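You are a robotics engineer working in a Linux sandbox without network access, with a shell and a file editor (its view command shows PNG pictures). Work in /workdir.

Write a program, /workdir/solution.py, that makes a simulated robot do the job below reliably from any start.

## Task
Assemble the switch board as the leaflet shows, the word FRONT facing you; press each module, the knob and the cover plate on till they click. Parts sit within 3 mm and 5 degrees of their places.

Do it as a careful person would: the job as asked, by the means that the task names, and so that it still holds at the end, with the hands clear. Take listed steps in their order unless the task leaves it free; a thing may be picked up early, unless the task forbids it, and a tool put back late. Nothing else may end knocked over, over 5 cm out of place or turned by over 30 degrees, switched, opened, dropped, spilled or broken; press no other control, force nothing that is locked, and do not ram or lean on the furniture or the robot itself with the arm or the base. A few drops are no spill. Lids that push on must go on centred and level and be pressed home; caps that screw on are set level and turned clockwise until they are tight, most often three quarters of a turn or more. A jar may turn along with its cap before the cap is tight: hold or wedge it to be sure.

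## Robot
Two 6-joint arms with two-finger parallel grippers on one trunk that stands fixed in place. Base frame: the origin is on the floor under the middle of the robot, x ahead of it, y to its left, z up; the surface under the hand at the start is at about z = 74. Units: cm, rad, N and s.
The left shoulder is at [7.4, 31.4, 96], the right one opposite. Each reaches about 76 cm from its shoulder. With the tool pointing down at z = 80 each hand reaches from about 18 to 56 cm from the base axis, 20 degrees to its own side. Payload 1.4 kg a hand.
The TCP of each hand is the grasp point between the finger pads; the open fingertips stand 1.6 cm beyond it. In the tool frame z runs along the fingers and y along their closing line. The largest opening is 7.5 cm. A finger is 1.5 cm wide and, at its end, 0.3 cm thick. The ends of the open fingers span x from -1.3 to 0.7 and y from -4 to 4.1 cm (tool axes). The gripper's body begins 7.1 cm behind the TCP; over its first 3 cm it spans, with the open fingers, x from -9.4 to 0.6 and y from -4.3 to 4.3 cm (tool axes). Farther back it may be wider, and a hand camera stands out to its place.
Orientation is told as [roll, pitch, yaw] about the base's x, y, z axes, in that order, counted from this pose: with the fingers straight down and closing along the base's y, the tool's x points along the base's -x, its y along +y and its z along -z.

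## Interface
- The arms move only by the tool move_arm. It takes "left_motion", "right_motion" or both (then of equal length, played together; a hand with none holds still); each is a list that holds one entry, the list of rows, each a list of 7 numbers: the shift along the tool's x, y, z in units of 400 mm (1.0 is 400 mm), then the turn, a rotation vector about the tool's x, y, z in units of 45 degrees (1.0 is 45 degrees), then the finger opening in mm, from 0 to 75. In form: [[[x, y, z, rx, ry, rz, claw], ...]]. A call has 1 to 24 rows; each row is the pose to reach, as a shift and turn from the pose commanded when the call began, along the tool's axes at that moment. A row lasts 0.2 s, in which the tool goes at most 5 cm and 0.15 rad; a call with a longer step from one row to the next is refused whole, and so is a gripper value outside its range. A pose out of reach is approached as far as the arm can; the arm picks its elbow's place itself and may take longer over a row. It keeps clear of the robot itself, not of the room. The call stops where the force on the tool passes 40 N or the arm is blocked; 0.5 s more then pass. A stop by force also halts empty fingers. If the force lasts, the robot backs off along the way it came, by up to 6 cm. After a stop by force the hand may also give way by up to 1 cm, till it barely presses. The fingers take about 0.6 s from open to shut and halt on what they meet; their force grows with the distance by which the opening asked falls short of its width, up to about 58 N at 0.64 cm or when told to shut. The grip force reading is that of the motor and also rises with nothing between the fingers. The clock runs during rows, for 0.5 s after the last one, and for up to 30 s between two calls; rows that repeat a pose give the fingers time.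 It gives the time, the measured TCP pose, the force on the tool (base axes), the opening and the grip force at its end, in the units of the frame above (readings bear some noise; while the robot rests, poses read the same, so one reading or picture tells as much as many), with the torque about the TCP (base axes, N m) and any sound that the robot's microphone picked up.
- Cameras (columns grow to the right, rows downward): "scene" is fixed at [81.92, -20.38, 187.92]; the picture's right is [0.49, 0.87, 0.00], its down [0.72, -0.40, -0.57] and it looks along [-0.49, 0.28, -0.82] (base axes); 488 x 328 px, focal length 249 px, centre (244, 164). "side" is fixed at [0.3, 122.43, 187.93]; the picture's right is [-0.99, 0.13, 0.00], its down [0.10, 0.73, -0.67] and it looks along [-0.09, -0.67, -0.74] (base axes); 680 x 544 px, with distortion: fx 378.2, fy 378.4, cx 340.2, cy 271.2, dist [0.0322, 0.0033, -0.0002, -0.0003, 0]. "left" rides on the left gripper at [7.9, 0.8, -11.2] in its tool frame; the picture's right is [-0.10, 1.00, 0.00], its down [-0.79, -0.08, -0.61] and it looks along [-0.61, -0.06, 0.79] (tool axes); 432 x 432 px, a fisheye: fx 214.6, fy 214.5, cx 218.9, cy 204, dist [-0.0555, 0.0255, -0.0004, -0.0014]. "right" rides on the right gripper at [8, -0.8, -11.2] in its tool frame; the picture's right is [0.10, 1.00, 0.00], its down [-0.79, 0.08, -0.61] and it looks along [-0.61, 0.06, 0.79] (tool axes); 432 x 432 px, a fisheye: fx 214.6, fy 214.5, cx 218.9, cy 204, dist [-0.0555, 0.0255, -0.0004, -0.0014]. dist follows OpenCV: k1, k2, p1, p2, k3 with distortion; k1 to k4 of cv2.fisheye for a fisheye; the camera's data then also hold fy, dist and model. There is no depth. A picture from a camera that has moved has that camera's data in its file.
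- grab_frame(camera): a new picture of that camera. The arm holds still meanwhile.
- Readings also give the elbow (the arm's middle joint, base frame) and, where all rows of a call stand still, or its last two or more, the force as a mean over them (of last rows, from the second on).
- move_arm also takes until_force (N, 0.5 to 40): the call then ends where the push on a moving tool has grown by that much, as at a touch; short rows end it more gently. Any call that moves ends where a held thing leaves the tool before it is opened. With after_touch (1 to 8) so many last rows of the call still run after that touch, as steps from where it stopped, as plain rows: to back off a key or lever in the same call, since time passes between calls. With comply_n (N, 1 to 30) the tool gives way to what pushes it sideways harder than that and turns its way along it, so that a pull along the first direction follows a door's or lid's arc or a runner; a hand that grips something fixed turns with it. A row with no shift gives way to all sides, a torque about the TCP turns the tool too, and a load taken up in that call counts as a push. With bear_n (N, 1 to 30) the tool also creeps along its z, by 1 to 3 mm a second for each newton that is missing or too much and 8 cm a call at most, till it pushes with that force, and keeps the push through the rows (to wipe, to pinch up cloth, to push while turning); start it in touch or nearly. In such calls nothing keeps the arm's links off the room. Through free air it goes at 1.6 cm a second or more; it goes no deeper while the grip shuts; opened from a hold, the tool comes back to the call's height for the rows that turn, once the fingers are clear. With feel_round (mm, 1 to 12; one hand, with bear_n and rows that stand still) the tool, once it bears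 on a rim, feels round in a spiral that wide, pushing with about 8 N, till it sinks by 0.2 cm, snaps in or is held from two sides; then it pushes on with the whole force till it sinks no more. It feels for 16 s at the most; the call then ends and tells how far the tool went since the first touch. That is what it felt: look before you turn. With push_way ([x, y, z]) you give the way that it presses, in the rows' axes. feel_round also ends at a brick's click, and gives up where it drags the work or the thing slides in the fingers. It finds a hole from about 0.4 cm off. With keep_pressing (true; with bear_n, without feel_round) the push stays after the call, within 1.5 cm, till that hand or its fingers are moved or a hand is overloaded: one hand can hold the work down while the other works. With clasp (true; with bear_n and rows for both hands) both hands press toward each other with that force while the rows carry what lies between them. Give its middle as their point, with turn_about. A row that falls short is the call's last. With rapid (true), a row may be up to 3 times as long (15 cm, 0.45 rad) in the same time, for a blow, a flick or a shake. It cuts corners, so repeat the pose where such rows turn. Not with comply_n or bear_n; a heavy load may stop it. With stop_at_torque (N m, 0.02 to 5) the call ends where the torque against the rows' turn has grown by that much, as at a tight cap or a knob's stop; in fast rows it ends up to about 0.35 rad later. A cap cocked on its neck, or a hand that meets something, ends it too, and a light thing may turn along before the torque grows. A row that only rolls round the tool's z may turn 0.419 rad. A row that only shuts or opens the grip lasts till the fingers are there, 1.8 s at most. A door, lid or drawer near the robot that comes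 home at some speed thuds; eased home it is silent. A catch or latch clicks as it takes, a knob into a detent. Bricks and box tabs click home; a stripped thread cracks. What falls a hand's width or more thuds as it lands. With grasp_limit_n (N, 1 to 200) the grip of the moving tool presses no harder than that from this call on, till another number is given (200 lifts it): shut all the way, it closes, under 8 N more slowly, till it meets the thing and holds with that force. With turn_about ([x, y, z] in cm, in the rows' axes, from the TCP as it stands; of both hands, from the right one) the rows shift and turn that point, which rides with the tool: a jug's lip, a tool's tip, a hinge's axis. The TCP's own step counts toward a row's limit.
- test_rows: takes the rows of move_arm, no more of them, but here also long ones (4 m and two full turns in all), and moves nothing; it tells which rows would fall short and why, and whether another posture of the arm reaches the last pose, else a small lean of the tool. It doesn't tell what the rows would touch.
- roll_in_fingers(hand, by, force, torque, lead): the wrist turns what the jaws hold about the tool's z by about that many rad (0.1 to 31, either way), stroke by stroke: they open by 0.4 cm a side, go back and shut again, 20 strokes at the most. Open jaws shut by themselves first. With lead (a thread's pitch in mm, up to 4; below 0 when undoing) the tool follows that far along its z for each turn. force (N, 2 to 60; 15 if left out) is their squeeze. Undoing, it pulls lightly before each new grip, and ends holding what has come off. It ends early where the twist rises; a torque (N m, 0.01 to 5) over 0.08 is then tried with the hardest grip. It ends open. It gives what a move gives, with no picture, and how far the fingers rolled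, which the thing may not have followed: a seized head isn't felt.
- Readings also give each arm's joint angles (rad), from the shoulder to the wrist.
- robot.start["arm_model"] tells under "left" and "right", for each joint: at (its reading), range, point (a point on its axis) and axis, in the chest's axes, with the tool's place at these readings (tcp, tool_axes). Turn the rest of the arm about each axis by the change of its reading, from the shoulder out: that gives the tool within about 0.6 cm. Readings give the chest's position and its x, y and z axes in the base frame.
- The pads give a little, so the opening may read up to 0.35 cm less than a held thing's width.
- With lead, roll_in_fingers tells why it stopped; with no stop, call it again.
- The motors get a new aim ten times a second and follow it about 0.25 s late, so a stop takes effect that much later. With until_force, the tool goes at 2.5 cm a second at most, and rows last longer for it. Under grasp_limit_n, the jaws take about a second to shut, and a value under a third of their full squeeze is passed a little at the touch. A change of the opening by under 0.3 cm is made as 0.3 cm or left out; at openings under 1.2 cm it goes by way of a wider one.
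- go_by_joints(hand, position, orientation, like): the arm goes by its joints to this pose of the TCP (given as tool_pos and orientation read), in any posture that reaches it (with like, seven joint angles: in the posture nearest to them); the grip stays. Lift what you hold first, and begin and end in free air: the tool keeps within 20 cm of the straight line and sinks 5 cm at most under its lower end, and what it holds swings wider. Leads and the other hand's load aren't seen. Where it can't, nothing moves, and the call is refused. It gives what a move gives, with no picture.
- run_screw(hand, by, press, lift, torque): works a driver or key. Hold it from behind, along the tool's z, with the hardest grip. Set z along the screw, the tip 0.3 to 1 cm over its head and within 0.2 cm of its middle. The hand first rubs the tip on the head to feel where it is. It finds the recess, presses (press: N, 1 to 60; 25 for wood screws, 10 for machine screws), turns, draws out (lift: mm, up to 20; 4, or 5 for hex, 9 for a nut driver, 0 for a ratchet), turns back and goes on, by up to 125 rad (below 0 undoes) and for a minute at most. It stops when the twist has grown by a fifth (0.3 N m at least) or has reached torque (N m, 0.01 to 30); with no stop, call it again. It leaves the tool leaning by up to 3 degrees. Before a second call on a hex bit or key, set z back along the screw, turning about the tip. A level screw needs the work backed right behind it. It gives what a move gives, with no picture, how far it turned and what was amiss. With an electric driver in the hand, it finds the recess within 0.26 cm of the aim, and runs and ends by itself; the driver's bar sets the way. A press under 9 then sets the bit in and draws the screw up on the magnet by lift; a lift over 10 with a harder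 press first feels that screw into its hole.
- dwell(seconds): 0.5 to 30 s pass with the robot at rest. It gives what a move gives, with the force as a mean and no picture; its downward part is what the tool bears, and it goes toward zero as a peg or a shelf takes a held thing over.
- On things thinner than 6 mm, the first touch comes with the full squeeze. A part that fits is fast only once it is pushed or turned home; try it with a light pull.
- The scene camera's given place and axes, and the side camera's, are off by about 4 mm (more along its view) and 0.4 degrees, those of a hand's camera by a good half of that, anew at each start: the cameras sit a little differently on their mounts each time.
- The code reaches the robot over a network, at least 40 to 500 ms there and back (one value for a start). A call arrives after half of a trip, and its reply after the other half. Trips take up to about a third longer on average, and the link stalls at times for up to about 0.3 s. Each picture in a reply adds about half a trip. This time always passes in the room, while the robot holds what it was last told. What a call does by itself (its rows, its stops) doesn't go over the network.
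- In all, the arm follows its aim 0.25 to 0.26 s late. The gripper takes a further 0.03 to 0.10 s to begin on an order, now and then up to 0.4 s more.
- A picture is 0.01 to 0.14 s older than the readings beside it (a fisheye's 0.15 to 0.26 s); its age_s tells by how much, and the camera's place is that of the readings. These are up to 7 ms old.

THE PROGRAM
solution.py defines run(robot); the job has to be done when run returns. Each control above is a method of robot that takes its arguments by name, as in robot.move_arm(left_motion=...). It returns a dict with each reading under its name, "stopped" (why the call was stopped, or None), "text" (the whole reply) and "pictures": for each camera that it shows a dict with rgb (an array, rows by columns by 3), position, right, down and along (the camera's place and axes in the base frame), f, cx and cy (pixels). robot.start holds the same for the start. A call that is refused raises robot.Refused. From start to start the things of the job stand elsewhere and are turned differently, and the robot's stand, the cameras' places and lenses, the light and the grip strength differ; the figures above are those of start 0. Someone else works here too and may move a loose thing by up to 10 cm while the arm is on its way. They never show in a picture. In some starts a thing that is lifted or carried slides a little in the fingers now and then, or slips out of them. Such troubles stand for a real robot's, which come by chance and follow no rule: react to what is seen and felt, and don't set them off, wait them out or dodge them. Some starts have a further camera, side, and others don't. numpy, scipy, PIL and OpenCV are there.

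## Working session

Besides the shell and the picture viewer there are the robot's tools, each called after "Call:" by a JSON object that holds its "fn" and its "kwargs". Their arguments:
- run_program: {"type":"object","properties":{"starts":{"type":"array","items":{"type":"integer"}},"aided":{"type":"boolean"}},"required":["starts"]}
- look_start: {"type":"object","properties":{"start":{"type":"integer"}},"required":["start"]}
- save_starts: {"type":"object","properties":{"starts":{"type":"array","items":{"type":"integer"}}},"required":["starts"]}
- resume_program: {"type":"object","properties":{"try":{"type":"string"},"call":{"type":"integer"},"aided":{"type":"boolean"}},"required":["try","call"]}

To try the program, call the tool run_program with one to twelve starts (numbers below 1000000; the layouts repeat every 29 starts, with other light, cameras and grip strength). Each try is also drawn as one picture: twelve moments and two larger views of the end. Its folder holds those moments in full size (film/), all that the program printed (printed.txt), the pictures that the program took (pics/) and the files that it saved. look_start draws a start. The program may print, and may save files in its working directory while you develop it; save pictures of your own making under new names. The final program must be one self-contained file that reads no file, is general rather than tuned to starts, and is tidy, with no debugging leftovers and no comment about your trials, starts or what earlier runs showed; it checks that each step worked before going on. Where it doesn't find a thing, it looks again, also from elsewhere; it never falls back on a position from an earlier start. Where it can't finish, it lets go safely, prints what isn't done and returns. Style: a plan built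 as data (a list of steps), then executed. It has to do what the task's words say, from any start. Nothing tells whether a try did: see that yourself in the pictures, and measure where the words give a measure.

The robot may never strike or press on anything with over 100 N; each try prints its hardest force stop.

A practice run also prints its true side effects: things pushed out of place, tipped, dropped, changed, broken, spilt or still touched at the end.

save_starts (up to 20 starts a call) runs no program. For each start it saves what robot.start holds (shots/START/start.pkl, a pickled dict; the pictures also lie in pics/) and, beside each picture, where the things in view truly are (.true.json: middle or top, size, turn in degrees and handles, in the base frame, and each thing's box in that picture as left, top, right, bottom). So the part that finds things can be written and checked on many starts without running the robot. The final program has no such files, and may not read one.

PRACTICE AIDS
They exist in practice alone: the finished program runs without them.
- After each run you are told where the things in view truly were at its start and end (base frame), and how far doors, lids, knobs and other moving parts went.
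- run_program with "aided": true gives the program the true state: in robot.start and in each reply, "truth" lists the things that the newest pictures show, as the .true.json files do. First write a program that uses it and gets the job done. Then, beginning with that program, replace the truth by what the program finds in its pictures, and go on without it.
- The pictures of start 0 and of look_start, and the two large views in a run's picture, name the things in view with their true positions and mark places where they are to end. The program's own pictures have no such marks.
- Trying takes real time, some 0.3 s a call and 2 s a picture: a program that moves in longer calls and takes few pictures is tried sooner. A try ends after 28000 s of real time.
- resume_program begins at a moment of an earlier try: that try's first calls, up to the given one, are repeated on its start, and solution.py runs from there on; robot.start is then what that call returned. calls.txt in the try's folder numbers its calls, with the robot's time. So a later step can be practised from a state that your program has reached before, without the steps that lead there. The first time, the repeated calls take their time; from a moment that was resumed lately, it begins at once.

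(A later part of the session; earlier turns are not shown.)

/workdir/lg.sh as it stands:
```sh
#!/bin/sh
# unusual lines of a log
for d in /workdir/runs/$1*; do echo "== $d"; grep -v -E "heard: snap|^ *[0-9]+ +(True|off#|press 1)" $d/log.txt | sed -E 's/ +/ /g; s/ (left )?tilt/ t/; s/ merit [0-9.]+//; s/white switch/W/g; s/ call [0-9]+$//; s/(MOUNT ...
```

Call:
{"fn": "run_program", "kwargs": {"starts": [220,221,222,223,224,226,227,228,229,230,231]}}

```text
start 220: the program ran to its end; ended at 1000 s after 516 calls; force stops 0; side effects: none; picture: runs/042_start220/film.png
truly, at the start (base frame, cm): switch board frame middle [47.8, 5.2, 76.0], turned 175.0 degrees; white switch module middle [52.2, 32.8, 76.1], turned -87.0 degrees; white switch module middle [43.7, 38.3, 76.1], turned -87.0 degrees; black blank module middle [44.4, 26.3, 76.0], turned -87.0 degrees; white switch module middle [53.6, 49.5, 75.1], turned 84.0 degrees; fan regulator module middle [59.0, 36.6, 76.5], turned 145.0 degrees; green pilot light module middle [48.3, 21.4, 75.4], turned 107.0 degrees; red switch module middle [52.6, 26.8, 76.1], turned -87.0 degrees; three-pin outlet module middle [60.6, 29.7, 76.0], turned -87.0 degrees; white switch module middle [44.0, 32.3, 76.1], turned -87.0 degrees; black blank module middle [51.9, 38.7, 76.0], turned -87.0 degrees; round fan knob middle [57.9, 23.1, 75.2], turned -71.0 degrees; brown cover plate middle [51.9, -20.7, 76.6], turned -94.0 degrees; cover tray middle [51.9, -20.7, 75.1], turned -94.0 degrees; yellow t-shirt middle [40.4, 81.7, 76.8], its own corners (two of the hem, then the upper outer ends) [[38.1, 76.6, 74.1], [32.6, 86.8, 74.2], [32.2, 86.1, 74.2], [45.1, 79.3, 74.1]], the middle of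 its top edge [46.2, 86.5, 74.5], 19% lying open; module tray middle [52.4, 29.8, 74.7], turned -87.0 degrees
truly, at the end (base frame, cm): switch board frame middle [31.8, 6.6, 76.0], turned -91.0 degrees; white switch module middle [35.6, 5.4, 77.6], turned -91.0 degrees; white switch module middle [35.7, 9.9, 77.6], turned 89.0 degrees; black blank module middle [27.8, 1.0, 77.4], turned -91.0 degrees; white switch module middle [27.9, 3.3, 77.6], turned 89.0 degrees; fan regulator module middle [35.6, 2.0, 78.0], turned -91.0 degrees; green pilot light module middle [28.0, 12.3, 77.4], turned 89.0 degrees; red switch module middle [28.0, 10.0, 77.6], turned -91.0 degrees; three-pin outlet module middle [28.0, 6.6, 77.5], turned -91.0 degrees; white switch module middle [35.7, 12.1, 77.5], turned 89.0 degrees; black blank module middle [35.6, 7.6, 77.5], turned 89.0 degrees; round fan knob middle [35.6, 2.0, 80.0], turned -46.0 degrees; brown cover plate middle [31.8, 6.6, 78.4], turned -91.0 degrees; module tray middle [52.4, 29.8, 74.7], turned -87.0 degrees; cover tray middle [51.9, -20.7, 75.1], turned -94.0 degrees; yellow t-shirt middle [40.4, 81.7, 76.8], its own corners (two of the hem, then the upper outer ends) [[38.1, 76.6, 74.1], [32.6, 86.8, 74.2], [32.2, 86.1, 74.2], [45.1, 79.3, 74.1]], the middle of its top edge [46.2, 86.5, 74.5], 19% lying open
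The switch board is assembled.

start 221: the program ran to its end; ended at 1107 s after 616 calls; force stops 0; side effects: none; picture: runs/042_start221/film.png
truly, at the start (base frame, cm): switch board frame middle [56.6, -4.7, 76.0], turned 7.0 degrees; white switch module middle [52.8, 24.8, 76.1], turned -90.0 degrees; white switch module middle [44.3, 30.0, 75.5], turned 146.0 degrees; black blank module middle [44.6, 18.8, 76.0], turned -90.0 degrees; white switch module middle [52.8, 12.8, 76.1], turned -90.0 degrees; fan regulator module middle [61.0, 29.8, 76.5], turned -90.0 degrees; green pilot light module middle [45.5, 13.6, 75.4], turned 104.0 degrees; red switch module middle [52.8, 18.8, 76.1], turned -90.0 degrees; three-pin outlet module middle [59.6, 22.7, 76.0], turned -100.0 degrees; white switch module middle [44.6, 24.8, 76.1], turned -90.0 degrees; black blank module middle [55.6, 31.0, 75.4], turned 22.0 degrees; round fan knob middle [62.2, 12.1, 75.2], turned -60.0 degrees; brown cover plate middle [52.1, -31.3, 76.6], turned -87.0 degrees; yellow t-shirt middle [40.4, 71.7, 76.8], its own corners (two of the hem, then the upper outer ends) [[38.1, 66.6, 74.1], [32.6, 76.8, 74.2], [32.2, 76.1, 74.2], [45.1, 69.3, 74.1]], the middle of its top edge [46.2, 76.5, 74.5], 19% lying open; cover tray middle [52.1, -31.3, 75.1], turned -87.0 degrees; module tray middle [52.8, 21.8, 74.7], turned -90.0 degrees
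truly, at the end (base frame, cm): switch board frame middle [30.6, 6.7, 76.0], turned -92.0 degrees; white switch module middle [34.4, 5.4, 77.6], turned -92.0 degrees; white switch module middle [26.6, 3.4, 77.6], turned 88.0 degrees; black blank module middle [34.4, 7.7, 77.5], turned -91.0 degrees; white switch module middle [34.5, 9.9, 77.6], turned -92.0 degrees; fan regulator module middle [34.3, 2.1, 78.0], turned 89.0 degrees; green pilot light module middle [26.9, 12.4, 77.5], turned 88.0 degrees; red switch module middle [26.8, 10.2, 77.6], turned -92.0 degrees; three-pin outlet module middle [26.7, 6.8, 77.5], turned -92.0 degrees; white switch module middle [34.6, 12.2, 77.6], turned 88.0 degrees; black blank module middle [26.5, 1.2, 77.5], turned 88.0 degrees; round fan knob middle [34.3, 2.1, 80.0], turned -121.0 degrees; brown cover plate middle [30.6, 6.7, 78.4], turned 88.0 degrees; cover tray middle [52.1, -31.3, 75.1], turned -87.0 degrees; yellow t-shirt middle [40.4, 71.7, 76.8], its own corners (two of the hem, then the upper outer ends) [[38.1, 66.6, 74.1], [32.6, 76.8, 74.2], [32.2, 76.1, 74.2], [45.1, 69.3, 74.1]], the middle of its top edge [46.2, 76.5, 74.5], 19% lying open; module tray middle [52.8, 21.8, 74.7], turned -90.0 degrees
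The switch board is assembled.

start 222: the program ran to its end; ended at 1147 s after 636 calls; force stops 0; side effects: none; picture: runs/042_start222/film.png
truly, at the start (base frame, cm): switch board frame middle [55.5, -4.0, 76.0], turned -104.0 degrees; white switch module middle [55.0, 26.3, 75.5], turned -21.0 degrees; white switch module middle [49.3, 31.4, 76.1], turned -90.0 degrees; black blank module middle [49.3, 19.4, 76.0], turned -90.0 degrees; white switch module middle [57.4, 13.4, 76.1], turned -90.0 degrees; fan regulator module middle [65.7, 30.4, 76.5], turned -90.0 degrees; green pilot light module middle [51.1, 12.6, 75.4], turned 155.0 degrees; red switch module middle [57.8, 21.2, 75.5], turned 104.0 degrees; three-pin outlet module middle [65.7, 21.9, 76.0], turned -90.0 degrees; white switch module middle [49.3, 25.4, 76.1], turned -90.0 degrees; black blank module middle [57.5, 31.4, 76.0], turned -90.0 degrees; round fan knob middle [64.1, 11.2, 75.2], turned -90.0 degrees; brown cover plate middle [57.2, -30.6, 76.6], turned -83.0 degrees; yellow t-shirt middle [45.4, 71.7, 76.8], its own corners (two of the hem, then the upper outer ends) [[43.1, 66.6, 74.1], [37.6, 76.8, 74.2], [37.2, 76.1, 74.2], [50.1, 69.3, 74.1]], the middle of its top edge [51.2, 76.5, 74.5], 19% lying open
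truly, at the end (base frame, cm): switch board frame middle [30.6, 6.0, 76.0], turned -93.0 degrees; white switch module middle [34.3, 4.7, 77.6], turned 87.0 degrees; white switch module middle [34.7, 11.5, 77.6], turned 87.0 degrees; black blank module middle [34.4, 7.0, 77.5], turned -93.0 degrees; white switch module middle [26.5, 2.9, 77.6], turned 87.0 degrees; fan regulator module middle [34.2, 1.4, 78.0], turned 87.0 degrees; green pilot light module middle [27.0, 11.9, 77.5], turned 87.0 degrees; red switch module middle [26.9, 9.6, 77.6], turned 87.0 degrees; three-pin outlet module middle [26.7, 6.2, 77.5], turned -93.0 degrees; white switch module middle [34.5, 9.2, 77.6], turned 87.0 degrees; black blank module middle [26.5, 0.6, 77.5], turned 87.0 degrees; round fan knob middle [34.2, 1.4, 80.0], turned -139.0 degrees; brown cover plate middle [30.6, 6.0, 78.4], turned -93.0 degrees; yellow t-shirt middle [45.4, 71.7, 76.8], its own corners (two of the hem, then the upper outer ends) [[43.1, 66.6, 74.1], [37.6, 76.8, 74.2], [37.2, 76.1, 74.2], [50.1, 69.3, 74.1]], the middle of its top edge [51.2, 76.5, 74.5], 19% lying open; cover tray middle [57.2, -30.6, 75.1], turned -83.0 degrees; module tray middle [57.5, 22.4, 74.7], turned -90.0 degrees
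The switch board is assembled.

start 223: the program ran to its end; ended at 1220 s after 604 calls; force stops 0; side effects: none; picture: runs/042_start223/film.png
truly, at the start (base frame, cm): switch board frame middle [55.8, -4.6, 76.0], turned -99.0 degrees; white switch module middle [52.4, 24.0, 76.1], turned -89.0 degrees; white switch module middle [44.1, 29.9, 76.1], turned -89.0 degrees; black blank module middle [42.6, 12.5, 75.4], turned 102.0 degrees; white switch module middle [52.6, 11.0, 75.5], turned 45.0 degrees; fan regulator module middle [60.5, 29.1, 76.5], turned -89.0 degrees; green pilot light module middle [50.8, 16.9, 75.4], turned -82.0 degrees; red switch module middle [33.9, 39.9, 75.1], turned 101.0 degrees; three-pin outlet module middle [60.7, 20.6, 76.0], turned -89.0 degrees; white switch module middle [45.1, 22.2, 75.5], turned -125.0 degrees; black blank module middle [52.3, 30.0, 76.0], turned -89.0 degrees; brown cover plate middle [53.1, -28.6, 76.6], turned -89.0 degrees; yellow t-shirt middle [40.4, 71.7, 76.8], its own corners (two of the hem, then the upper outer ends) [[38.1, 66.6, 74.1], [32.6, 76.8, 74.2], [32.2, 76.1, 74.2], [45.1, 69.3, 74.1]], the middle of its top edge [46.2, 76.5, 74.5], 19% lying open; cover tray middle [53.1, -28.6, 75.1], turned -89.0 degrees; module tray middle [52.5, 21.0, 74.7], turned -89.0 degrees
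truly, at the end (base frame, cm): switch board frame middle [30.8, 5.8, 76.0], turned -92.0 degrees; white switch module middle [34.7, 9.0, 77.6], turned 88.0 degrees; white switch module middle [34.8, 11.3, 77.6], turned 88.0 degrees; black blank module middle [26.8, 0.3, 77.5], turned 88.0 degrees; white switch module middle [34.6, 4.5, 77.6], turned 88.0 degrees; fan regulator module middle [34.5, 1.2, 78.0], turned 88.0 degrees; green pilot light module middle [27.1, 11.5, 77.5], turned 88.0 degrees; red switch module middle [27.0, 9.3, 77.6], turned 88.0 degrees; three-pin outlet module middle [27.0, 5.9, 77.5], turned -92.0 degrees; white switch module middle [26.8, 2.5, 77.6], turned 88.0 degrees; black blank module middle [34.7, 6.8, 77.5], turned 88.0 degrees; round fan knob middle [34.5, 1.2, 80.0], turned -30.0 degrees; brown cover plate middle [30.8, 5.8, 78.4], turned -92.0 degrees; yellow t-shirt middle [40.4, 71.7, 76.8], its own corners (two of the hem, then the upper outer ends) [[38.1, 66.6, 74.1], [32.6, 76.8, 74.2], [32.2, 76.1, 74.2], [45.1, 69.3, 74.1]], the middle of its top edge [46.2, 76.5, 74.5], 19% lying open; cover tray middle [53.1, -28.6, 75.1], turned -89.0 degrees; module tray middle [52.4, 21.0, 74.7], turned -89.0 degrees
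The switch board is assembled.

start 224: the program ran to its end; ended at 1316 s after 701 calls; force stops 0; side effects: none; picture: runs/042_start224/film.png
truly, at the start (base frame, cm): switch board frame middle [52.5, -1.4, 76.0], turned -81.0 degrees; white switch module middle [52.9, 28.0, 76.1], turned -91.0 degrees; white switch module middle [44.8, 34.1, 76.1], turned -91.0 degrees; black blank module middle [46.4, 22.9, 75.4], turned -120.0 degrees; white switch module middle [50.6, 14.2, 75.5], turned 94.0 degrees; fan regulator module middle [61.2, 32.9, 76.5], turned -91.0 degrees; green pilot light module middle [44.5, 16.1, 76.0], turned -91.0 degrees; red switch module middle [52.8, 22.0, 76.1], turned -91.0 degrees; three-pin outlet module middle [61.0, 24.4, 76.0], turned -91.0 degrees; white switch module middle [44.7, 28.1, 76.1], turned -91.0 degrees; black blank module middle [51.4, 35.8, 75.4], turned -99.0 degrees; round fan knob middle [61.9, 17.6, 75.2], turned -122.0 degrees; brown cover plate middle [53.4, -25.5, 76.6], turned -89.0 degrees; cover tray middle [53.4, -25.5, 75.1], turned -89.0 degrees; yellow t-shirt middle [40.4, 76.7, 76.8], its own corners (two of the hem, then the upper outer ends) [[38.1, 71.6, 74.1], [32.6, 81.8, 74.2], [32.2, 81.1, 74.2], [45.1, 74.3, 74.1]], the middle of its top edge [46.2, 81.5, 74.5], 19% lying open
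truly, at the end (base frame, cm): switch board frame middle [30.7, 5.7, 76.0], turned -88.0 degrees; white switch module middle [34.4, 11.4, 77.6], turned 92.0 degrees; white switch module middle [34.6, 4.7, 77.6], turned 92.0 degrees; black blank module middle [34.5, 6.9, 77.5], turned 92.0 degrees; white switch module middle [27.0, 2.2, 77.6], turned -88.0 degrees; fan regulator module middle [34.7, 1.3, 78.0], turned 92.0 degrees; green pilot light module middle [26.7, 11.2, 77.5], turned 92.0 degrees; red switch module middle [26.7, 8.9, 77.6], turned -88.0 degrees; three-pin outlet module middle [26.9, 5.5, 77.5], turned -88.0 degrees; white switch module middle [34.4, 9.2, 77.6], turned 92.0 degrees; black blank module middle [27.0, -0.1, 77.4], turned 92.0 degrees; round fan knob middle [34.7, 1.3, 80.0], turned -59.0 degrees; brown cover plate middle [30.7, 5.7, 78.4], turned 93.0 degrees; cover tray middle [53.4, -25.5, 75.1], turned -89.0 degrees; module tray middle [52.8, 25.0, 74.7], turned -91.0 degrees; yellow t-shirt middle [40.4, 76.7, 76.8], its own corners (two of the hem, then the upper outer ends) [[38.1, 71.6, 74.1], [32.6, 81.8, 74.2], [32.2, 81.1, 74.2], [45.1, 74.3, 74.1]], the middle of its top edge [46.2, 81.5, 74.5], 19% lying open
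The switch board is assembled.

start 226: the program ran to its end; ended at 1627 s after 762 calls; force stops 1, the hardest at 40 N; side effects: none; picture: runs/042_start226/film.png
truly, at the start (base frame, cm): switch board frame middle [51.9, -0.6, 76.0], turned -89.0 degrees; white switch module middle [53.2, 26.8, 76.1], turned -91.0 degrees; white switch module middle [43.9, 34.0, 75.5], turned -59.0 degrees; black blank module middle [44.9, 20.9, 76.0], turned -91.0 degrees; white switch module middle [53.0, 14.8, 76.1], turned -91.0 degrees; fan regulator module middle [59.3, 34.2, 76.5], turned 176.0 degrees; green pilot light module middle [44.8, 14.9, 76.0], turned -91.0 degrees; red switch module middle [53.1, 20.8, 76.1], turned -91.0 degrees; three-pin outlet module middle [61.4, 24.8, 76.0], turned 38.0 degrees; white switch module middle [45.0, 26.9, 76.1], turned -91.0 degrees; black blank module middle [53.3, 32.8, 76.0], turned -91.0 degrees; round fan knob middle [61.2, 14.6, 75.2], turned -91.0 degrees; brown cover plate middle [52.4, -29.5, 76.6], turned -99.0 degrees; yellow t-shirt middle [40.4, 71.7, 76.8], its own corners (two of the hem, then the upper outer ends) [[38.1, 66.6, 74.1], [32.6, 76.8, 74.2], [32.2, 76.1, 74.2], [45.1, 69.3, 74.1]], the middle of its top edge [46.2, 76.5, 74.5], 19% lying open; cover tray middle [52.4, -29.5, 75.1], turned -99.0 degrees; module tray middle [53.1, 23.8, 74.7], turned -91.0 degrees
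truly, at the end (base frame, cm): switch board frame middle [30.3, 29.1, 76.0], turned 14.0 degrees; white switch module middle [26.1, 32.0, 77.6], turned -166.0 degrees; white switch module middle [34.6, 26.1, 77.6], turned -166.0 degrees; black blank module middle [28.3, 32.5, 77.5], turned 14.0 degrees; white switch module middle [30.5, 33.1, 77.6], turned -165.0 degrees; fan regulator module middle [33.8, 33.9, 78.0], turned -166.0 degrees; green pilot light module middle [25.8, 23.9, 77.4], turned 14.0 degrees; red switch module middle [28.0, 24.5, 77.5], turned -166.0 degrees; three-pin outlet module middle [31.3, 25.3, 77.5], turned 14.0 degrees; white switch module middle [24.0, 31.4, 77.6], turned -166.0 degrees; black blank module middle [36.7, 26.7, 77.5], turned 13.0 degrees; round fan knob middle [33.8, 33.9, 80.0], turned -78.0 degrees; brown cover plate middle [52.7, -29.2, 76.6], turned -98.0 degrees; cover tray middle [52.4, -29.5, 75.1], turned -99.0 degrees; yellow t-shirt middle [40.4, 71.7, 76.8], its own corners (two of the hem, then the upper outer ends) [[38.1, 66.6, 74.1], [32.6, 76.8, 74.2], [32.2, 76.1, 74.2], [45.1, 69.3, 74.1]], the middle of its top edge [46.2, 76.5, 74.5], 19% lying open; module tray middle [53.1, 23.8, 74.7], turned -91.0 degrees
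Stopped, as a pose is out of the right arm's reach. Not done: cover

start 227: the program ran to its end; ended at 1461 s after 732 calls; force stops 0; side effects: none; picture: runs/042_start227/film.png
truly, at the start (base frame, cm): switch board frame middle [49.2, -8.9, 76.0], turned -85.0 degrees; white switch module middle [43.7, 5.4, 75.5], turned -89.0 degrees; white switch module middle [43.7, 23.9, 75.5], turned 104.0 degrees; black blank module middle [52.5, 13.9, 75.4], turned -45.0 degrees; white switch module middle [52.8, 7.8, 76.1], turned -90.0 degrees; fan regulator module middle [61.0, 24.8, 76.5], turned -90.0 degrees; green pilot light module middle [44.8, 15.9, 75.4], turned 91.0 degrees; red switch module middle [34.8, 35.0, 75.1], turned 60.0 degrees; three-pin outlet module middle [62.2, 17.0, 76.0], turned 119.0 degrees; white switch module middle [44.6, 19.8, 76.1], turned -90.0 degrees; black blank module middle [52.9, 27.8, 75.4], turned 105.0 degrees; round fan knob middle [59.0, 8.1, 75.2], turned 28.0 degrees; brown cover plate middle [53.0, -33.3, 76.6], turned -91.0 degrees; yellow t-shirt middle [40.4, 66.7, 76.8], its own corners (two of the hem, then the upper outer ends) [[38.1, 61.6, 74.1], [32.6, 71.8, 74.2], [32.2, 71.1, 74.2], [45.1, 64.3, 74.1]], the middle of its top edge [46.2, 71.5, 74.5], 19% lying open; cover tray middle [53.0, -33.3, 75.1], turned -91.0 degrees
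truly, at the end (base frame, cm): switch board frame middle [31.4, 6.6, 76.0], turned -92.0 degrees; white switch module middle [27.5, 3.3, 77.6], turned 88.0 degrees; white switch module middle [35.3, 9.8, 77.6], turned 88.0 degrees; black blank module middle [27.3, 1.1, 77.5], turned 88.0 degrees; white switch module middle [35.2, 5.3, 77.6], turned 88.0 degrees; fan regulator module middle [35.1, 2.0, 78.0], turned 89.0 degrees; green pilot light module middle [27.6, 12.3, 77.5], turned 88.0 degrees; red switch module middle [27.6, 10.0, 77.6], turned 88.0 degrees; three-pin outlet module middle [27.5, 6.7, 77.5], turned -92.0 degrees; white switch module middle [35.4, 12.1, 77.5], turned -92.0 degrees; black blank module middle [35.3, 7.6, 77.4], turned 88.0 degrees; round fan knob middle [35.1, 2.0, 80.0], turned -19.0 degrees; brown cover plate middle [31.4, 6.6, 78.4], turned -92.0 degrees; yellow t-shirt middle [40.4, 66.7, 76.8], its own corners (two of the hem, then the upper outer ends) [[38.1, 61.6, 74.1], [32.6, 71.8, 74.2], [32.2, 71.1, 74.2], [45.1, 64.3, 74.1]], the middle of its top edge [46.2, 71.5, 74.5], 19% lying open; cover tray middle [53.0, -33.3, 75.1], turned -91.0 degrees; module tray middle [52.8, 16.8, 74.7], turned -90.0 degrees
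The switch board is assembled.

start 228: the program ran to its end; ended at 1222 s after 664 calls; force stops 0; side effects: none; picture: runs/042_start228/film.png
truly, at the start (base frame, cm): switch board frame middle [55.6, -3.4, 76.0], turned -163.0 degrees; white switch module middle [54.4, 23.8, 75.5], turned -144.0 degrees; white switch module middle [43.5, 32.2, 75.5], turned -144.0 degrees; black blank module middle [46.9, 18.7, 75.4], turned 85.0 degrees; white switch module middle [52.8, 12.8, 76.1], turned -90.0 degrees; fan regulator module middle [61.0, 29.8, 76.5], turned -90.0 degrees; green pilot light module middle [44.6, 12.8, 76.0], turned -90.0 degrees; red switch module middle [52.8, 18.8, 76.1], turned -90.0 degrees; three-pin outlet module middle [61.0, 21.3, 76.0], turned -90.0 degrees; white switch module middle [43.3, 26.1, 75.5], turned 12.0 degrees; black blank module middle [48.6, 25.0, 75.4], turned -85.0 degrees; round fan knob middle [61.4, 15.3, 75.2], turned -24.0 degrees; brown cover plate middle [52.2, -33.8, 76.6], turned -97.0 degrees; module tray middle [52.8, 21.8, 74.7], turned -90.0 degrees; cover tray middle [52.2, -33.8, 75.1], turned -97.0 degrees
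truly, at the end (base frame, cm): switch board frame middle [30.7, 6.1, 76.0], turned -91.0 degrees; white switch module middle [34.5, 9.4, 77.5], turned 89.0 degrees; white switch module middle [34.5, 4.9, 77.6], turned 90.0 degrees; black blank module middle [26.7, 0.5, 77.5], turned 89.0 degrees; white switch module middle [34.6, 11.7, 77.6], turned -91.0 degrees; fan regulator module middle [34.4, 1.5, 78.0], turned 89.0 degrees; green pilot light module middle [26.9, 11.8, 77.4], turned -91.0 degrees; red switch module middle [26.8, 9.5, 77.5], turned 89.0 degrees; three-pin outlet module middle [26.8, 6.2, 77.5], turned -91.0 degrees; white switch module middle [26.7, 2.8, 77.6], turned 89.0 degrees; black blank module middle [34.5, 7.2, 77.5], turned 89.0 degrees; round fan knob middle [34.4, 1.5, 80.0], turned 36.0 degrees; brown cover plate middle [30.7, 6.1, 78.4], turned -91.0 degrees; cover tray middle [52.2, -33.8, 75.1], turned -97.0 degrees; yellow t-shirt middle [40.4, 71.7, 76.8], its own corners (two of the hem, then the upper outer ends) [[38.1, 66.6, 74.1], [32.6, 76.8, 74.2], [32.2, 76.1, 74.2], [45.1, 69.3, 74.1]], the middle of its top edge [46.2, 76.5, 74.5], 19% lying open; module tray middle [52.5, 21.9, 74.7], turned -89.0 degrees
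The switch board is assembled.

start 229: the program ran to its end; ended at 1343 s after 704 calls; force stops 0; side effects: none; picture: runs/042_start229/film.png
truly, at the start (base frame, cm): switch board frame middle [49.7, 2.0, 76.0], turned 83.0 degrees; white switch module middle [54.1, 30.8, 75.5], turned 29.0 degrees; white switch module middle [55.6, 37.2, 75.5], turned -152.0 degrees; black blank module middle [61.8, 37.6, 75.4], turned 123.0 degrees; white switch module middle [46.8, 18.4, 75.5], turned 159.0 degrees; fan regulator module middle [61.0, 29.8, 76.5], turned -89.0 degrees; green pilot light module middle [42.3, 17.1, 75.4], turned 179.0 degrees; red switch module middle [52.8, 23.8, 76.1], turned -90.0 degrees; three-pin outlet module middle [61.4, 23.7, 76.0], turned 93.0 degrees; white switch module middle [44.6, 29.8, 76.1], turned -90.0 degrees; black blank module middle [52.5, 18.7, 75.4], turned -101.0 degrees; round fan knob middle [61.0, 17.8, 75.2], turned -90.0 degrees; brown cover plate middle [52.3, -22.7, 76.6], turned -88.0 degrees; module tray middle [52.8, 26.8, 74.7], turned -90.0 degrees; cover tray middle [52.3, -22.7, 75.1], turned -88.0 degrees
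truly, at the end (base frame, cm): switch board frame middle [31.3, 7.0, 76.0], turned -90.0 degrees; white switch module middle [35.1, 10.4, 77.6], turned 89.0 degrees; white switch module middle [27.4, 3.7, 77.6], turned 90.0 degrees; black blank module middle [27.4, 1.4, 77.5], turned 89.0 degrees; white switch module middle [35.1, 5.9, 77.6], turned 89.0 degrees; fan regulator module middle [35.1, 2.5, 78.0], turned 90.0 degrees; green pilot light module middle [27.4, 12.7, 77.5], turned 90.0 degrees; red switch module middle [27.5, 10.4, 77.6], turned 89.0 degrees; three-pin outlet module middle [27.4, 7.1, 77.5], turned -91.0 degrees; white switch module middle [35.2, 12.6, 77.6], turned 90.0 degrees; black blank module middle [35.2, 8.1, 77.5], turned 89.0 degrees; round fan knob middle [35.1, 2.5, 80.0], turned -29.0 degrees; brown cover plate middle [31.3, 7.0, 78.4], turned 89.0 degrees; module tray middle [52.8, 26.8, 74.7], turned -90.0 degrees; cover tray middle [52.3, -22.7, 75.1], turned -88.0 degrees; yellow t-shirt middle [40.4, 76.7, 76.8], its own corners (two of the hem, then the upper outer ends) [[38.1, 71.6, 74.1], [32.6, 81.8, 74.2], [32.2, 81.1, 74.2], [45.1, 74.3, 74.1]], the middle of its top edge [46.2, 81.5, 74.5], 19% lying open
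The switch board is assembled.

start 230: the program ran to its end; ended at 1138 s after 646 calls; force stops 1, the hardest at 40 N; side effects: none; picture: runs/042_start230/film.png
truly, at the start (base frame, cm): switch board frame middle [52.9, -14.2, 76.0], turned 164.0 degrees; white switch module middle [53.0, 14.8, 76.1], turned -94.0 degrees; white switch module middle [43.6, 21.7, 75.5], turned 172.0 degrees; black blank module middle [45.8, 8.3, 75.4], turned 51.0 degrees; white switch module middle [52.2, 2.9, 76.1], turned -94.0 degrees; fan regulator module middle [61.6, 19.2, 76.5], turned -94.0 degrees; green pilot light module middle [44.0, 3.5, 76.0], turned -94.0 degrees; red switch module middle [54.2, 9.5, 75.5], turned -106.0 degrees; three-pin outlet module middle [61.8, 6.8, 76.0], turned 110.0 degrees; white switch module middle [45.7, 14.4, 75.5], turned 64.0 degrees; black blank module middle [53.5, 20.8, 76.0], turned -94.0 degrees; round fan knob middle [61.2, -0.6, 75.2], turned 56.0 degrees; brown cover plate middle [53.2, -39.2, 76.6], turned -94.0 degrees; yellow t-shirt middle [40.4, 61.7, 76.8], its own corners (two of the hem, then the upper outer ends) [[38.1, 56.6, 74.1], [32.6, 66.8, 74.2], [32.2, 66.1, 74.2], [45.1, 59.3, 74.1]], the middle of its top edge [46.2, 66.5, 74.5], 19% lying open; cover tray middle [53.2, -39.2, 75.1], turned -94.0 degrees
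truly, at the end (base frame, cm): switch board frame middle [30.4, 6.8, 76.0], turned -90.0 degrees; white switch module middle [34.2, 12.4, 77.6], turned -90.0 degrees; white switch module middle [34.2, 5.7, 77.6], turned 90.0 degrees; black blank module middle [26.6, 1.1, 77.5], turned 90.0 degrees; white switch module middle [26.6, 3.4, 77.6], turned 90.0 degrees; fan regulator module middle [34.3, 2.3, 78.0], turned 90.0 degrees; green pilot light module middle [26.5, 12.4, 77.5], turned -90.0 degrees; red switch module middle [26.5, 10.1, 77.6], turned 90.0 degrees; three-pin outlet module middle [26.6, 6.7, 77.5], turned -90.0 degrees; white switch module middle [34.2, 10.2, 77.6], turned 90.0 degrees; black blank module middle [34.3, 7.9, 77.5], turned -90.0 degrees; round fan knob middle [34.3, 2.3, 80.0], turned 24.0 degrees; brown cover plate middle [30.4, 6.8, 78.4], turned -90.0 degrees; yellow t-shirt middle [40.4, 61.7, 76.8], its own corners (two of the hem, then the upper outer ends) [[38.1, 56.6, 74.1], [32.6, 66.8, 74.2], [32.2, 66.1, 74.2], [45.1, 59.3, 74.1]], the middle of its top edge [46.2, 66.5, 74.5], 19% lying open; cover tray middle [53.2, -39.2, 75.1], turned -94.0 degrees
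The switch board is assembled.

start 231: the program ran to its end; ended at 891 s after 508 calls; force stops 0; side effects: none; picture: runs/042_start231/film.png
truly, at the start (base frame, cm): switch board frame middle [45.1, -2.8, 76.0], turned -176.0 degrees; white switch module middle [54.7, 26.1, 75.5], turned -117.0 degrees; white switch module middle [44.6, 30.8, 76.1], turned -90.0 degrees; black blank module middle [44.6, 18.8, 76.0], turned -90.0 degrees; white switch module middle [52.8, 12.8, 76.1], turned -90.0 degrees; fan regulator module middle [61.0, 29.8, 76.5], turned -90.0 degrees; green pilot light module middle [44.6, 12.8, 76.0], turned -90.0 degrees; red switch module middle [52.8, 18.8, 76.1], turned -90.0 degrees; three-pin outlet module middle [60.6, 18.9, 76.0], turned -163.0 degrees; white switch module middle [44.6, 24.8, 76.1], turned -90.0 degrees; black blank module middle [51.7, 44.4, 75.0], turned 96.0 degrees; round fan knob middle [61.0, 12.8, 75.2], turned -90.0 degrees; brown cover plate middle [52.5, -26.2, 76.6], turned -91.0 degrees; module tray middle [52.8, 21.8, 74.7], turned -90.0 degrees; cover tray middle [52.5, -26.2, 75.1], turned -91.0 degrees
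truly, at the end (base frame, cm): switch board frame middle [31.1, 6.5, 76.0], turned -90.0 degrees; white switch module middle [27.3, 3.1, 77.5], turned 90.0 degrees; white switch module middle [34.9, 12.2, 77.6], turned 90.0 degrees; black blank module middle [34.9, 7.7, 77.5], turned -90.0 degrees; white switch module middle [35.0, 5.4, 77.6], turned 90.0 degrees; fan regulator module middle [35.0, 2.0, 78.0], turned 90.0 degrees; green pilot light module middle [27.2, 12.1, 77.5], turned -90.0 degrees; red switch module middle [27.2, 9.8, 77.6], turned -90.0 degrees; three-pin outlet module middle [27.2, 6.5, 77.5], turned -89.0 degrees; white switch module middle [34.9, 9.9, 77.6], turned -89.0 degrees; black blank module middle [27.3, 0.8, 77.5], turned 90.0 degrees; round fan knob middle [35.0, 2.0, 80.0], turned -136.0 degrees; brown cover plate middle [31.1, 6.5, 78.4], turned 91.0 degrees; yellow t-shirt middle [40.4, 71.7, 76.8], its own corners (two of the hem, then the upper outer ends) [[38.1, 66.6, 74.1], [32.6, 76.8, 74.2], [32.2, 76.1, 74.2], [45.1, 69.3, 74.1]], the middle of its top edge [46.2, 76.5, 74.5], 19% lying open; cover tray middle [52.5, -26.2, 75.1], turned -91.0 degrees; module tray middle [52.8, 21.8, 74.7], turned -90.0 degrees
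The switch board is assembled.
```

```bash
cd /workdir && ./lg.sh 042_start226 '.' 200 | tail -70
```

```text
 206 pick? blank [44.7 21.1 76.6] up [-0. -1. 0.1] t -2 w 2.19 open 4.4 [32.43 28.39] #32
 213 False [5.7, 1.64] 
 213 pick? blank [45.3 20.9 76. ] up [ 0. -0. 1.] t 0 w 4.5 open 6.7 last #33
 261 MOUNT blank  [ 31.11 7.26 -88.55] #41
 261 pick? W [53.3 14.6 76.1] up [-0. -0. 1.] t 0 w 4.5 open 6.7 last #42
 322 MOUNT W  [ 31.07 7.2 -88.64] #50
 322 pick? fan regulator [60.1 34.1 76.5] up [-0. 0. 1.] t -20 w 4.44 open 6.6 [32.41 30. ] #51
 338 False [4.4, 6.6] 
 338 pick? fan regulator [60. 34. 76.6] up [0. 0. 1.] t -20 w 4.5 open 6.7 [32.26 30. ] #55
 365 pick? fan regulator [32.2 30.1 76.2] up [ 0. -0. 1.] t -0 w 4.5 open 6.7 last #62
 413 MOUNT fan regulator  [ 31.37 7.13 -88.71] #70
 413 pick? pilot light [45.1 14.8 76. ] up [ 0. -0. 1.] t 0 w 4.5 open 6.7 last #71
 458 MOUNT pilot light  [ 31.25 7.04 -88.82] #79
 458 pick? red switch [53.5 20.7 76. ] up [ 0. -0. 1.] t -0 w 4.5 open 6.7 last #80
 520 MOUNT red switch  [ 31.3 6.99 -88.8 ] #88
 520 pick? outlet [62. 24.8 76. ] up [ 0. -0. 1.] t -30 w 4.5 open 6.7 [32.51 30. ] #89
 550 pick? outlet [32.6 30.1 75.6] up [ 0. -0. 1.] t -0 w 4.5 open 6.7 last #95
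 599 MOUNT outlet  [ 31.62 6.97 -89.89] #103
 599 pick? W [44.5 34.1 75.4] up [-1. -0. 0.1] t -10 w 3.35 open 5.6 [31.66 28.6 ] #104
 627 pick? W [32.6 29.9 75. ] up [-1. 0. 0.1] t 30 w 4.5 open 6.7 [32.52 30. ] #110
 660 pick? W [32.6 30.1 75.6] up [0. 0. 1.] t -0 w 4.5 open 6.7 last #116
 710 MOUNT W  [ 31.78 6.99 -89.54] #124
 710 pick? blank [54.1 32.6 76. ] up [ 0. -0. 1.] t 0 w 4.5 open 6.7 last #125
 765 call 427 stopped in row 2 (left hand): the force on the tool passed its limit at 40 N (the readings are from after the stop); the commanded pose is now the measured one ['stopped in row 2 (left h
 765 TROUBLE the left arm was stopped short
 766 press 0 8 [ 0.03 0.1 -1.86 0.16 -0.03 0.05]
 768 TROUBLE the blank did not click
 768 RECOVER #134
 772 pick? blank [27.9 1.2 78.6] up [-0. 0. 1.] t -9 w 4.5 open 6.7 [32.32 30. ] #135
 790 look#139 hand 0.0 0.1 -blank[28. 1.] -frame[31. 7.] +frame[30. 6.]
 790 False [0.0, 6.67] 
 796 look#140 hand 0.1 0.3 +blank[25. 2.]
 824 TROUBLE there is no way to take the blank
 824 RECOVER #143
 828 pick? blank [24.9 1.8 79.8] up [ 0.1 0. -1. ] t 7 w 4.5 open 6.7 [48. 50.] #144
 870 look#149 hand 0.1 0.0 -blank[48. 50.] +blank[48. 50.]
 911 TROUBLE there is no way to take the frame
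 911 pick? blank [48.5 50.6 75.6] up [ 0. -0. 1.] t -0 w 4.5 open 6.7 last #152
 945 look#157 hand 0.0 0.2 -frame[29. 6.]
 961 look#161 hand 0.1 0.1 +frame[31. 29.]
1028 MOUNT blank  [30.79 29.25 12.92] #174
1064 TROUBLE there is no way to take the frame
1064 pick? knob [62. 14.2 75.2] up [ 0. -0. 1.] t -30 w 2.7 open 4.9 [33.21 44. ] #177
1090 pick? knob [33.5 44. 74.9] up [ 0. -0. 1.] t -0 w 2.7 open 4.9 last #183
1161 MOUNT knob  [30.74 29.34 13.1 ] #197
1198 TROUBLE there is no way to take the frame
1198 pick? cover [ 52.2 -30.4 76.6] up [ 0. -0. 1.] right t -0 w 2.96 open 5.2 last #200
1222 TROUBLE a pose is out of the right arm's reach
1222 RECOVER #205
1277 TROUBLE there is no way to take the frame
1277 pick? cover [ 52.2 -30.2 76.6] up [-0. 0. 1.] right t 0 w 2.96 open 5.2 last #210
1302 TROUBLE a pose is out of the right arm's reach
1302 RECOVER #215
1357 TROUBLE there is no way to take the frame
1357 pick? cover [ 52.4 -30.1 76.6] up [-0. -0. 1.] right t 0 w 2.96 open 5.2 last #220
1378 TROUBLE a pose is out of the right arm's reach
1378 RECOVER #224
1434 TROUBLE there is no way to take the frame
1434 pick? cover [ 52.5 -29.9 76.6] up [ 0. -0. 1.] right t -0 w 2.96 open 5.2 last #229
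1455 TROUBLE a pose is out of the right arm's reach
1455 RECOVER #233
1510 TROUBLE there is no way to take the frame
1510 pick? cover [ 52.6 -29.9 76.6] up [-0. 0. 1.] right t 0 w 2.96 open 5.2 last #238
1532 TROUBLE a pose is out of the right arm's reach
1532 RECOVER #242
1587 TROUBLE there is no way to take the frame
1587 pick? cover [ 52.7 -29.9 76.6] up [-0. 0. 1.] right t 0 w 2.96 open 5.2 last #247
1608 TROUBLE a pose is out of the right arm's reach
1608 RECOVER #251
1627 END cpu 399
```

```bash
cd /workdir && for s in 220 221 222 223 224 227 228 229 230 231; do ./lg.sh 042_start$s 'TROUBLE|call|False|END' 170; done
```

```text
== /workdir/runs/042_start220
 363 False [4.41, 6.61] 
1000 END cpu 68
== /workdir/runs/042_start221
 49 False [] 
 230 False [5.71, 1.66] 
 240 False [5.71, 1.66] 
1106 END cpu 70
== /workdir/runs/042_start222
1147 END cpu 67
== /workdir/runs/042_start223
1220 END cpu 65
== /workdir/runs/042_start224
 740 call 414 stopped in row 7 (left hand): the held thing left the tool; the commanded pose is now the measured one ['stopped in row 7 (left hand): the held thing left t
 740 TROUBLE the left arm was stopped short
 740 TROUBLE the W slipped out of the fingers
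1166 call 644 stopped in row 4 (right hand): the arm was blocked (hand on something outside); the commanded pose is now the measured one ['stopped in row 4 (right hand): 
1166 TROUBLE the right arm was stopped short
1170 TROUBLE the cover did not click
1316 END cpu 69
== /workdir/runs/042_start227
 611 False [5.71, 1.63] 
1460 END cpu 86
== /workdir/runs/042_start228
 400 False [3.49, 5.59] 
1222 END cpu 88
== /workdir/runs/042_start229
1342 END cpu 89
== /workdir/runs/042_start230
 410 TROUBLE the left arm was stopped short
 882 False [4.4, 6.72] 
1138 END cpu 75
== /workdir/runs/042_start231
 809 False [4.19, 0.97] 
 891 END cpu 53
```

View /workdir/runs/042_start226/film.png

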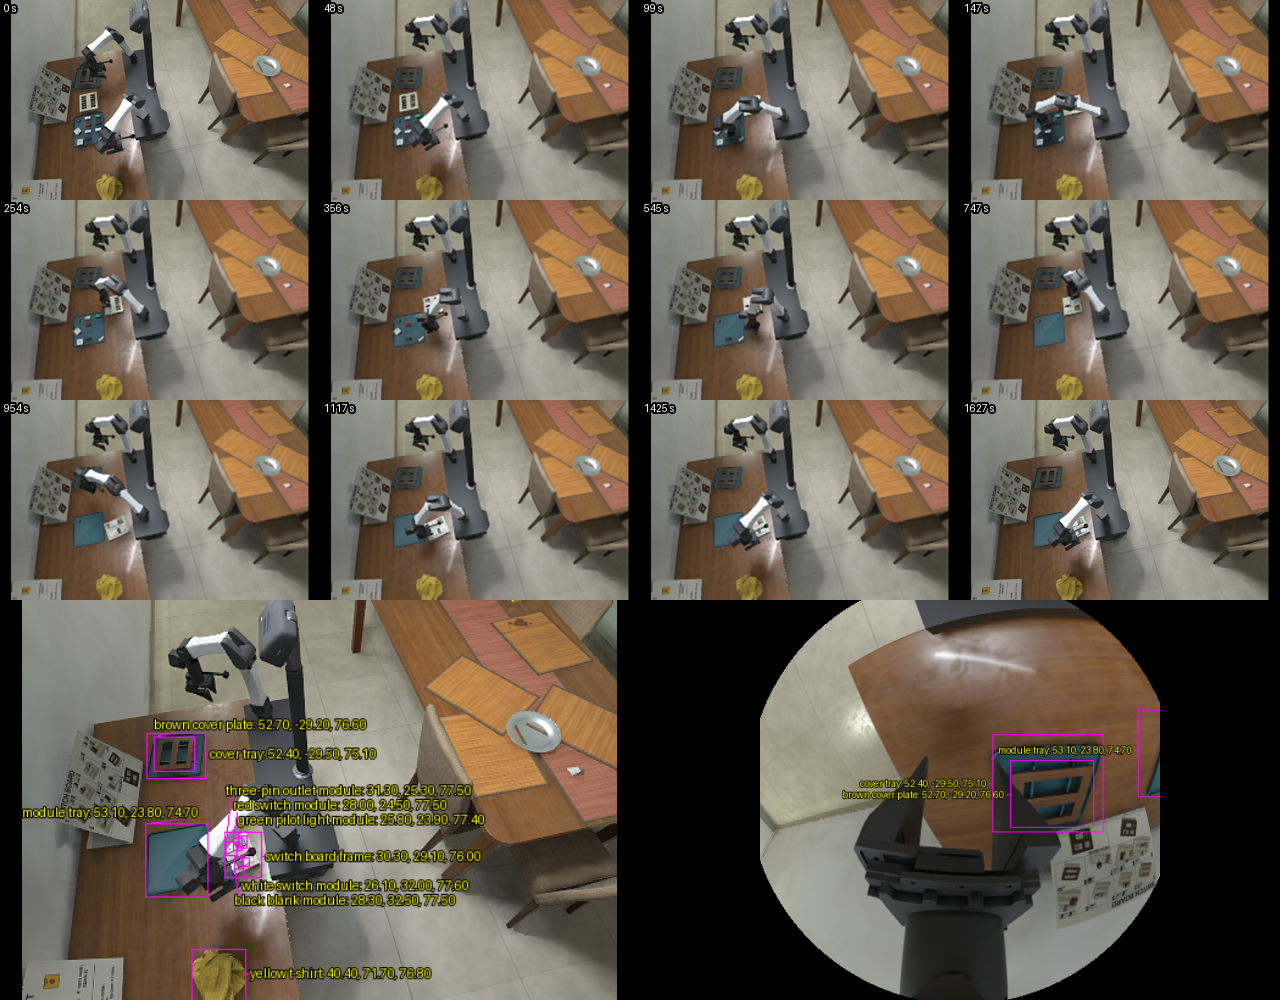

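```bash
cd /workdir && cat dev/show.py | head -40; python3 dev/show.py 042_start226 130,131,132,133,134,135,137,138,139,140,143,144 0.75 && echo ok; sed -n '1,400p' dev/spy.py
```

```text
exec(open('dev/load.py').read())
Ls=looks(sys.argv[1]); ims=[]; idx=list(map(int,sys.argv[2].split(','))); s=float(sys.argv[3]) if len(sys.argv)>3 else 1.2
box=(0,0,432,270) if s<2 else (80,20,352,250)
for i in idx:
    l=Ls[i]; v=View(l['pic'],l['mount'],l['tool2'],l['gap'],l['wood']); im=draw(v,things_of(l['after']) if len(sys.argv)<5 else [],s,box,False).copy()
    cv2.putText(im,f"{i} t={l['clock']:.0f}",(5,20),0,.6,(255,255,0),2); ims.append(im)
sheet(ims,'v/a.png',min(len(ims),int(1600/ims[0].shape[1])),1)
ok


import pickle,time
np.set_printoptions(suppress=True,precision=2,linewidth=200)
LOGF=open('log.txt','w'); REC=open('looks.pkl','wb'); SPY=[]; VERBOSE=[]
def log(*a): print('%4.0f'%SPY[0].clock,*a,file=LOGF,flush=True)
def extra(r): return [l for l in r['text'].split('\n') if not l.startswith(('left_','right_','chest','clock','truth','left joints','right joints','stops so far'))]
def six(M): return np.r_[M[:3,3],np.degrees(turn_vector(M[:3,:3]))]
class Spy:
    def __init__(s,robot): s.r=robot; s.start=robot.start; s.Refused=robot.Refused; s.truth=None; s.pic=None; s.clock=0; s.n=0; s.calls=0; SPY.append(s)
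    def __getattr__(s,n):
        f=getattr(s.r,n)
        def g(**k):
            s.calls+=1; r=f(**k); s.clock=r.get('clock',s.clock)
            if n=='grab_frame': s.pic=r['pictures'][k['camera']]; s.truth=r.get('truth')
            if n=='grab_frame' and 'heard' in r['text']: log('   grab',extra(r))
            if n=='move_arm' and (extra(r) or r['stopped'] or VERBOSE): log('   call',s.calls,r['stopped'],[x[:230] for x in extra(r)],r[('left' if 'left_motion' in k else 'right')+'_ft_force'])
            return r
        return g
def _state(things): return [(t.kind.name,t.pose.copy(),t.slack,None if t.shape is t.kind.shape else [tuple(x) for x in t.shape.solids]) for t in things]
def _wrap(cls,name,f):
    old=getattr(cls,name); setattr(cls,name,lambda *a,**k:f(old,*a,**k))
def _look(old,B,arm,trust_grip=False):
    S=SPY[0]; was=list(B.things); rec=dict(side=arm.side,mount=arm.mount,given=arm.given_mount,wood=arm.wood,tool=arm.tool,gap=arm.gap,before=_state(was),reading=arm.reading,errors=arm.errors.copy(),spread=arm.errors_spread.copy(),first=arm.local_error is None,trust=trust_grip,in_hand=B.in_hand,held=was.index(B.held) if B.held else None,expected={k.name:n for k,n in B.expected.items()})
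    v=old(B,arm,trust_grip); pic=dict(S.pic); pic['rgb']=cv2.imencode('.png',pic['rgb'][:280])[1]
    rec.update(pic=pic,truth=S.truth,tool2=v.tool.copy(),after=_state(B.things),clock=S.clock,call=S.calls); pickle.dump(rec,REC); REC.flush()
    ch=['-%s%s'%(t.kind.name,t.middle[:2].round()) for t in was if t not in B.things]+['+%s%s'%(t.kind.name,t.middle[:2].round()) for t in B.things if t not in was]
    d=apart(rec['tool'],v.tool)
    if ch or d[0]>1 or d[1]>3: log('  look#%d'%S.n,'hand %.1f %.1f'%d,*ch)
    S.n+=1; return v
_wrap(Watch,'look',_look)
def _pick(old,B,t,mv):
    log('pick?',t.kind.name,t.middle.round(1),'up',t.pose[2,:3].round(1),mv.arm.side,'tilt %.0f'%math.degrees(math.asin((t.pose@mv.hold.tool)[2,0])),'w',mv.hold.width,'open %.1f'%mv.opening,'merit %.1f'%mv.merit,'last' if mv.target is None else mv.target[:2,3],'#%d call %d'%(SPY[0].n,SPY[0].calls))
    ok=old(B,t,mv); log('   ',ok,mv.arm.gap if ok else GAPS[-2:],six(B.in_hand@mv.hold.tool) if ok else ''); return ok
_wrap(Bench,'pick',_pick)
_bo=by_outline
def by_outline(view,others):
    t=_bo(view,others); log('   outline',t and (six(t.pose),support(view,[t],others))); return t
def _sf(old,arm,o):
    r=old(arm,o); GAPS.append(arm.gap); return r
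GAPS=[]; _wrap(Arm,'set_fingers',_sf)
def _recover(old,B):
    import sys; log('RECOVER #%d call %d'%(SPY[0].n,SPY[0].calls)); return old(B)
_wrap(Bench,'recover',_recover)
def _trouble(s,*a): log('TROUBLE',*a); Exception.__init__(s,*a)
Trouble.__init__=_trouble
def _press(old,arm,tool,forces):
    n=SPY[0].calls; r=old(arm,tool,forces); log('press',arm.clicks,SPY[0].calls-n-1,six(inverse(tool)@arm.tool)); return r
_wrap(Arm,'press',_press)
_off=off_place
def off_place(bench,thing,step):
    if reach2d(thing.middle,bench.board.middle)<11: log('   off#%d'%(SPY[0].n-1),six(inverse(bench.board.pose@step.place)@thing.pose))
    return _off(bench,thing,step)
def _mount(old,B,t,place):
    log('MOUNT',t.kind.name,six(inverse(B.board.pose@place)@t.pose),'board',six(B.board.pose)[[0,1,5]],'#%d call %d'%(SPY[0].n,SPY[0].calls)); return old(B,t,place)
_wrap(Bench,'mount',_mount)
_run=run
def run(robot):
    t0=time.process_time(); _run(Spy(robot)); log('END cpu %.0f'%(time.process_time()-t0))
```

View /workdir/v/a.png

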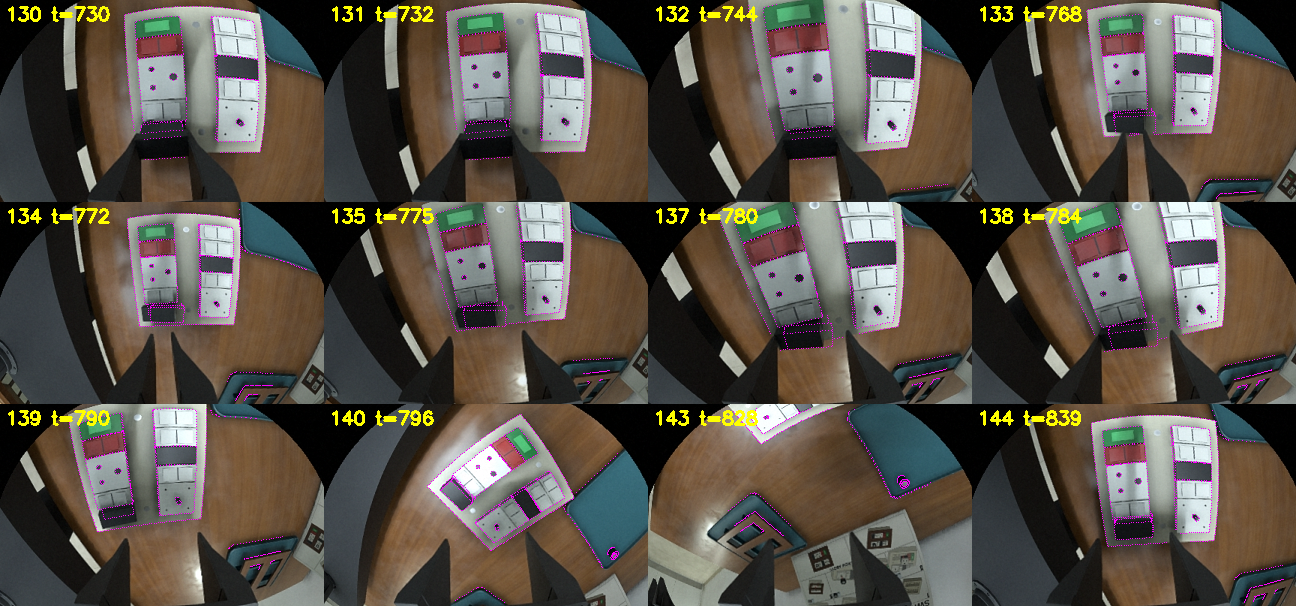

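```bash
cd /workdir && awk '$1>=708 && $1<=1030' runs/042_start226/log.txt | cut -c1-220
```

```text
 708 press 1 4 [-0.16  0.19 -0.63 -0.29 -0.32  0.05]
 710 MOUNT white switch [ 0.18 -0.02  1.28  0.22  0.19 -0.42] board [ 31.78   6.99 -89.54] #124 call 394
 710 pick? blank [54.1 32.6 76. ] up [ 0. -0.  1.] left tilt 0 w 4.5 open 6.7 merit 6.2 last #125 call 395
 724     True 4.4 [-0.03 -0.05 -0.15 -0.17 -1.76  0.33]
 744    off#132 [ 0.09 -0.06  1.46  0.52 -0.51 -0.63]
 751    off#132 [ 0.11 -0.05  1.46  0.63 -0.48 -0.63]
 765    call 427 stopped in row 2 (left hand): the force on the tool passed its limit at 40 N (the readings are from after the stop); the commanded pose is now the measured one ['stopped in row 2 (left hand): the force o
 765 TROUBLE the left arm was stopped short
 766 press 0 8 [ 0.03  0.1  -1.86  0.16 -0.03  0.05]
 768 TROUBLE the blank did not click
 768 RECOVER #134 call 430
 772    off#134 [ 0.15  0.84  1.16  1.32  1.18 -2.92]
 772 pick? blank [27.9  1.2 78.6] up [-0.  0.  1.] left tilt -9 w 4.5 open 6.7 merit 11.5 [32.32 30.  ] #135 call 432
 790   look#139 hand 0.0 0.1 -blank[28.  1.] -frame[31.  7.] +frame[30.  6.]
 790     False [0.0, 6.67] 
 796   look#140 hand 0.1 0.3 +blank[25.  2.]
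 824 TROUBLE there is no way to take the blank
 824 RECOVER #143 call 451
 828 pick? blank [24.9  1.8 79.8] up [ 0.1  0.  -1. ] left tilt 7 w 4.5 open 6.7 merit 6.0 [48. 50.] #144 call 453
 848     True 4.53 [ 0.08 -0.01  0.05  0.17 -0.41 -0.23]
 870   look#149 hand 0.1 0.0 -blank[48. 50.] +blank[48. 50.]
 911 TROUBLE there is no way to take the frame
 911 pick? blank [48.5 50.6 75.6] up [ 0. -0.  1.] left tilt -0 w 4.5 open 6.7 merit 6.3 last #152 call 476
 932     True 4.4 [ 0.28 -0.   -0.29  0.09 -0.78  0.1 ]
 945   look#157 hand 0.0 0.2 -frame[29.  6.]
 961   look#161 hand 0.1 0.1 +frame[31. 29.]
 977    off#165 [ 0.1  -0.27  2.24 -1.4  -0.4  -0.26]
 993    off#169 [ 0.14 -0.13  2.15 -0.65 -0.2   0.18]
1009    off#173 [-0.19  0.01  1.38 -0.39  1.09  0.1 ]
1015    off#173 [-0.19  0.08  1.37 -0.31  1.13  0.19]
1024    call 536 None ['heard: snap'] [0.1, 0.8, 23.6]
1026 press 1 4 [-0.22 -0.05 -0.41  0.28 -0.49  0.15]
1028 MOUNT blank [-0.19  0.08  1.37 -0.31  1.13  0.19] board [30.79 29.25 12.92] #174 call 538
```

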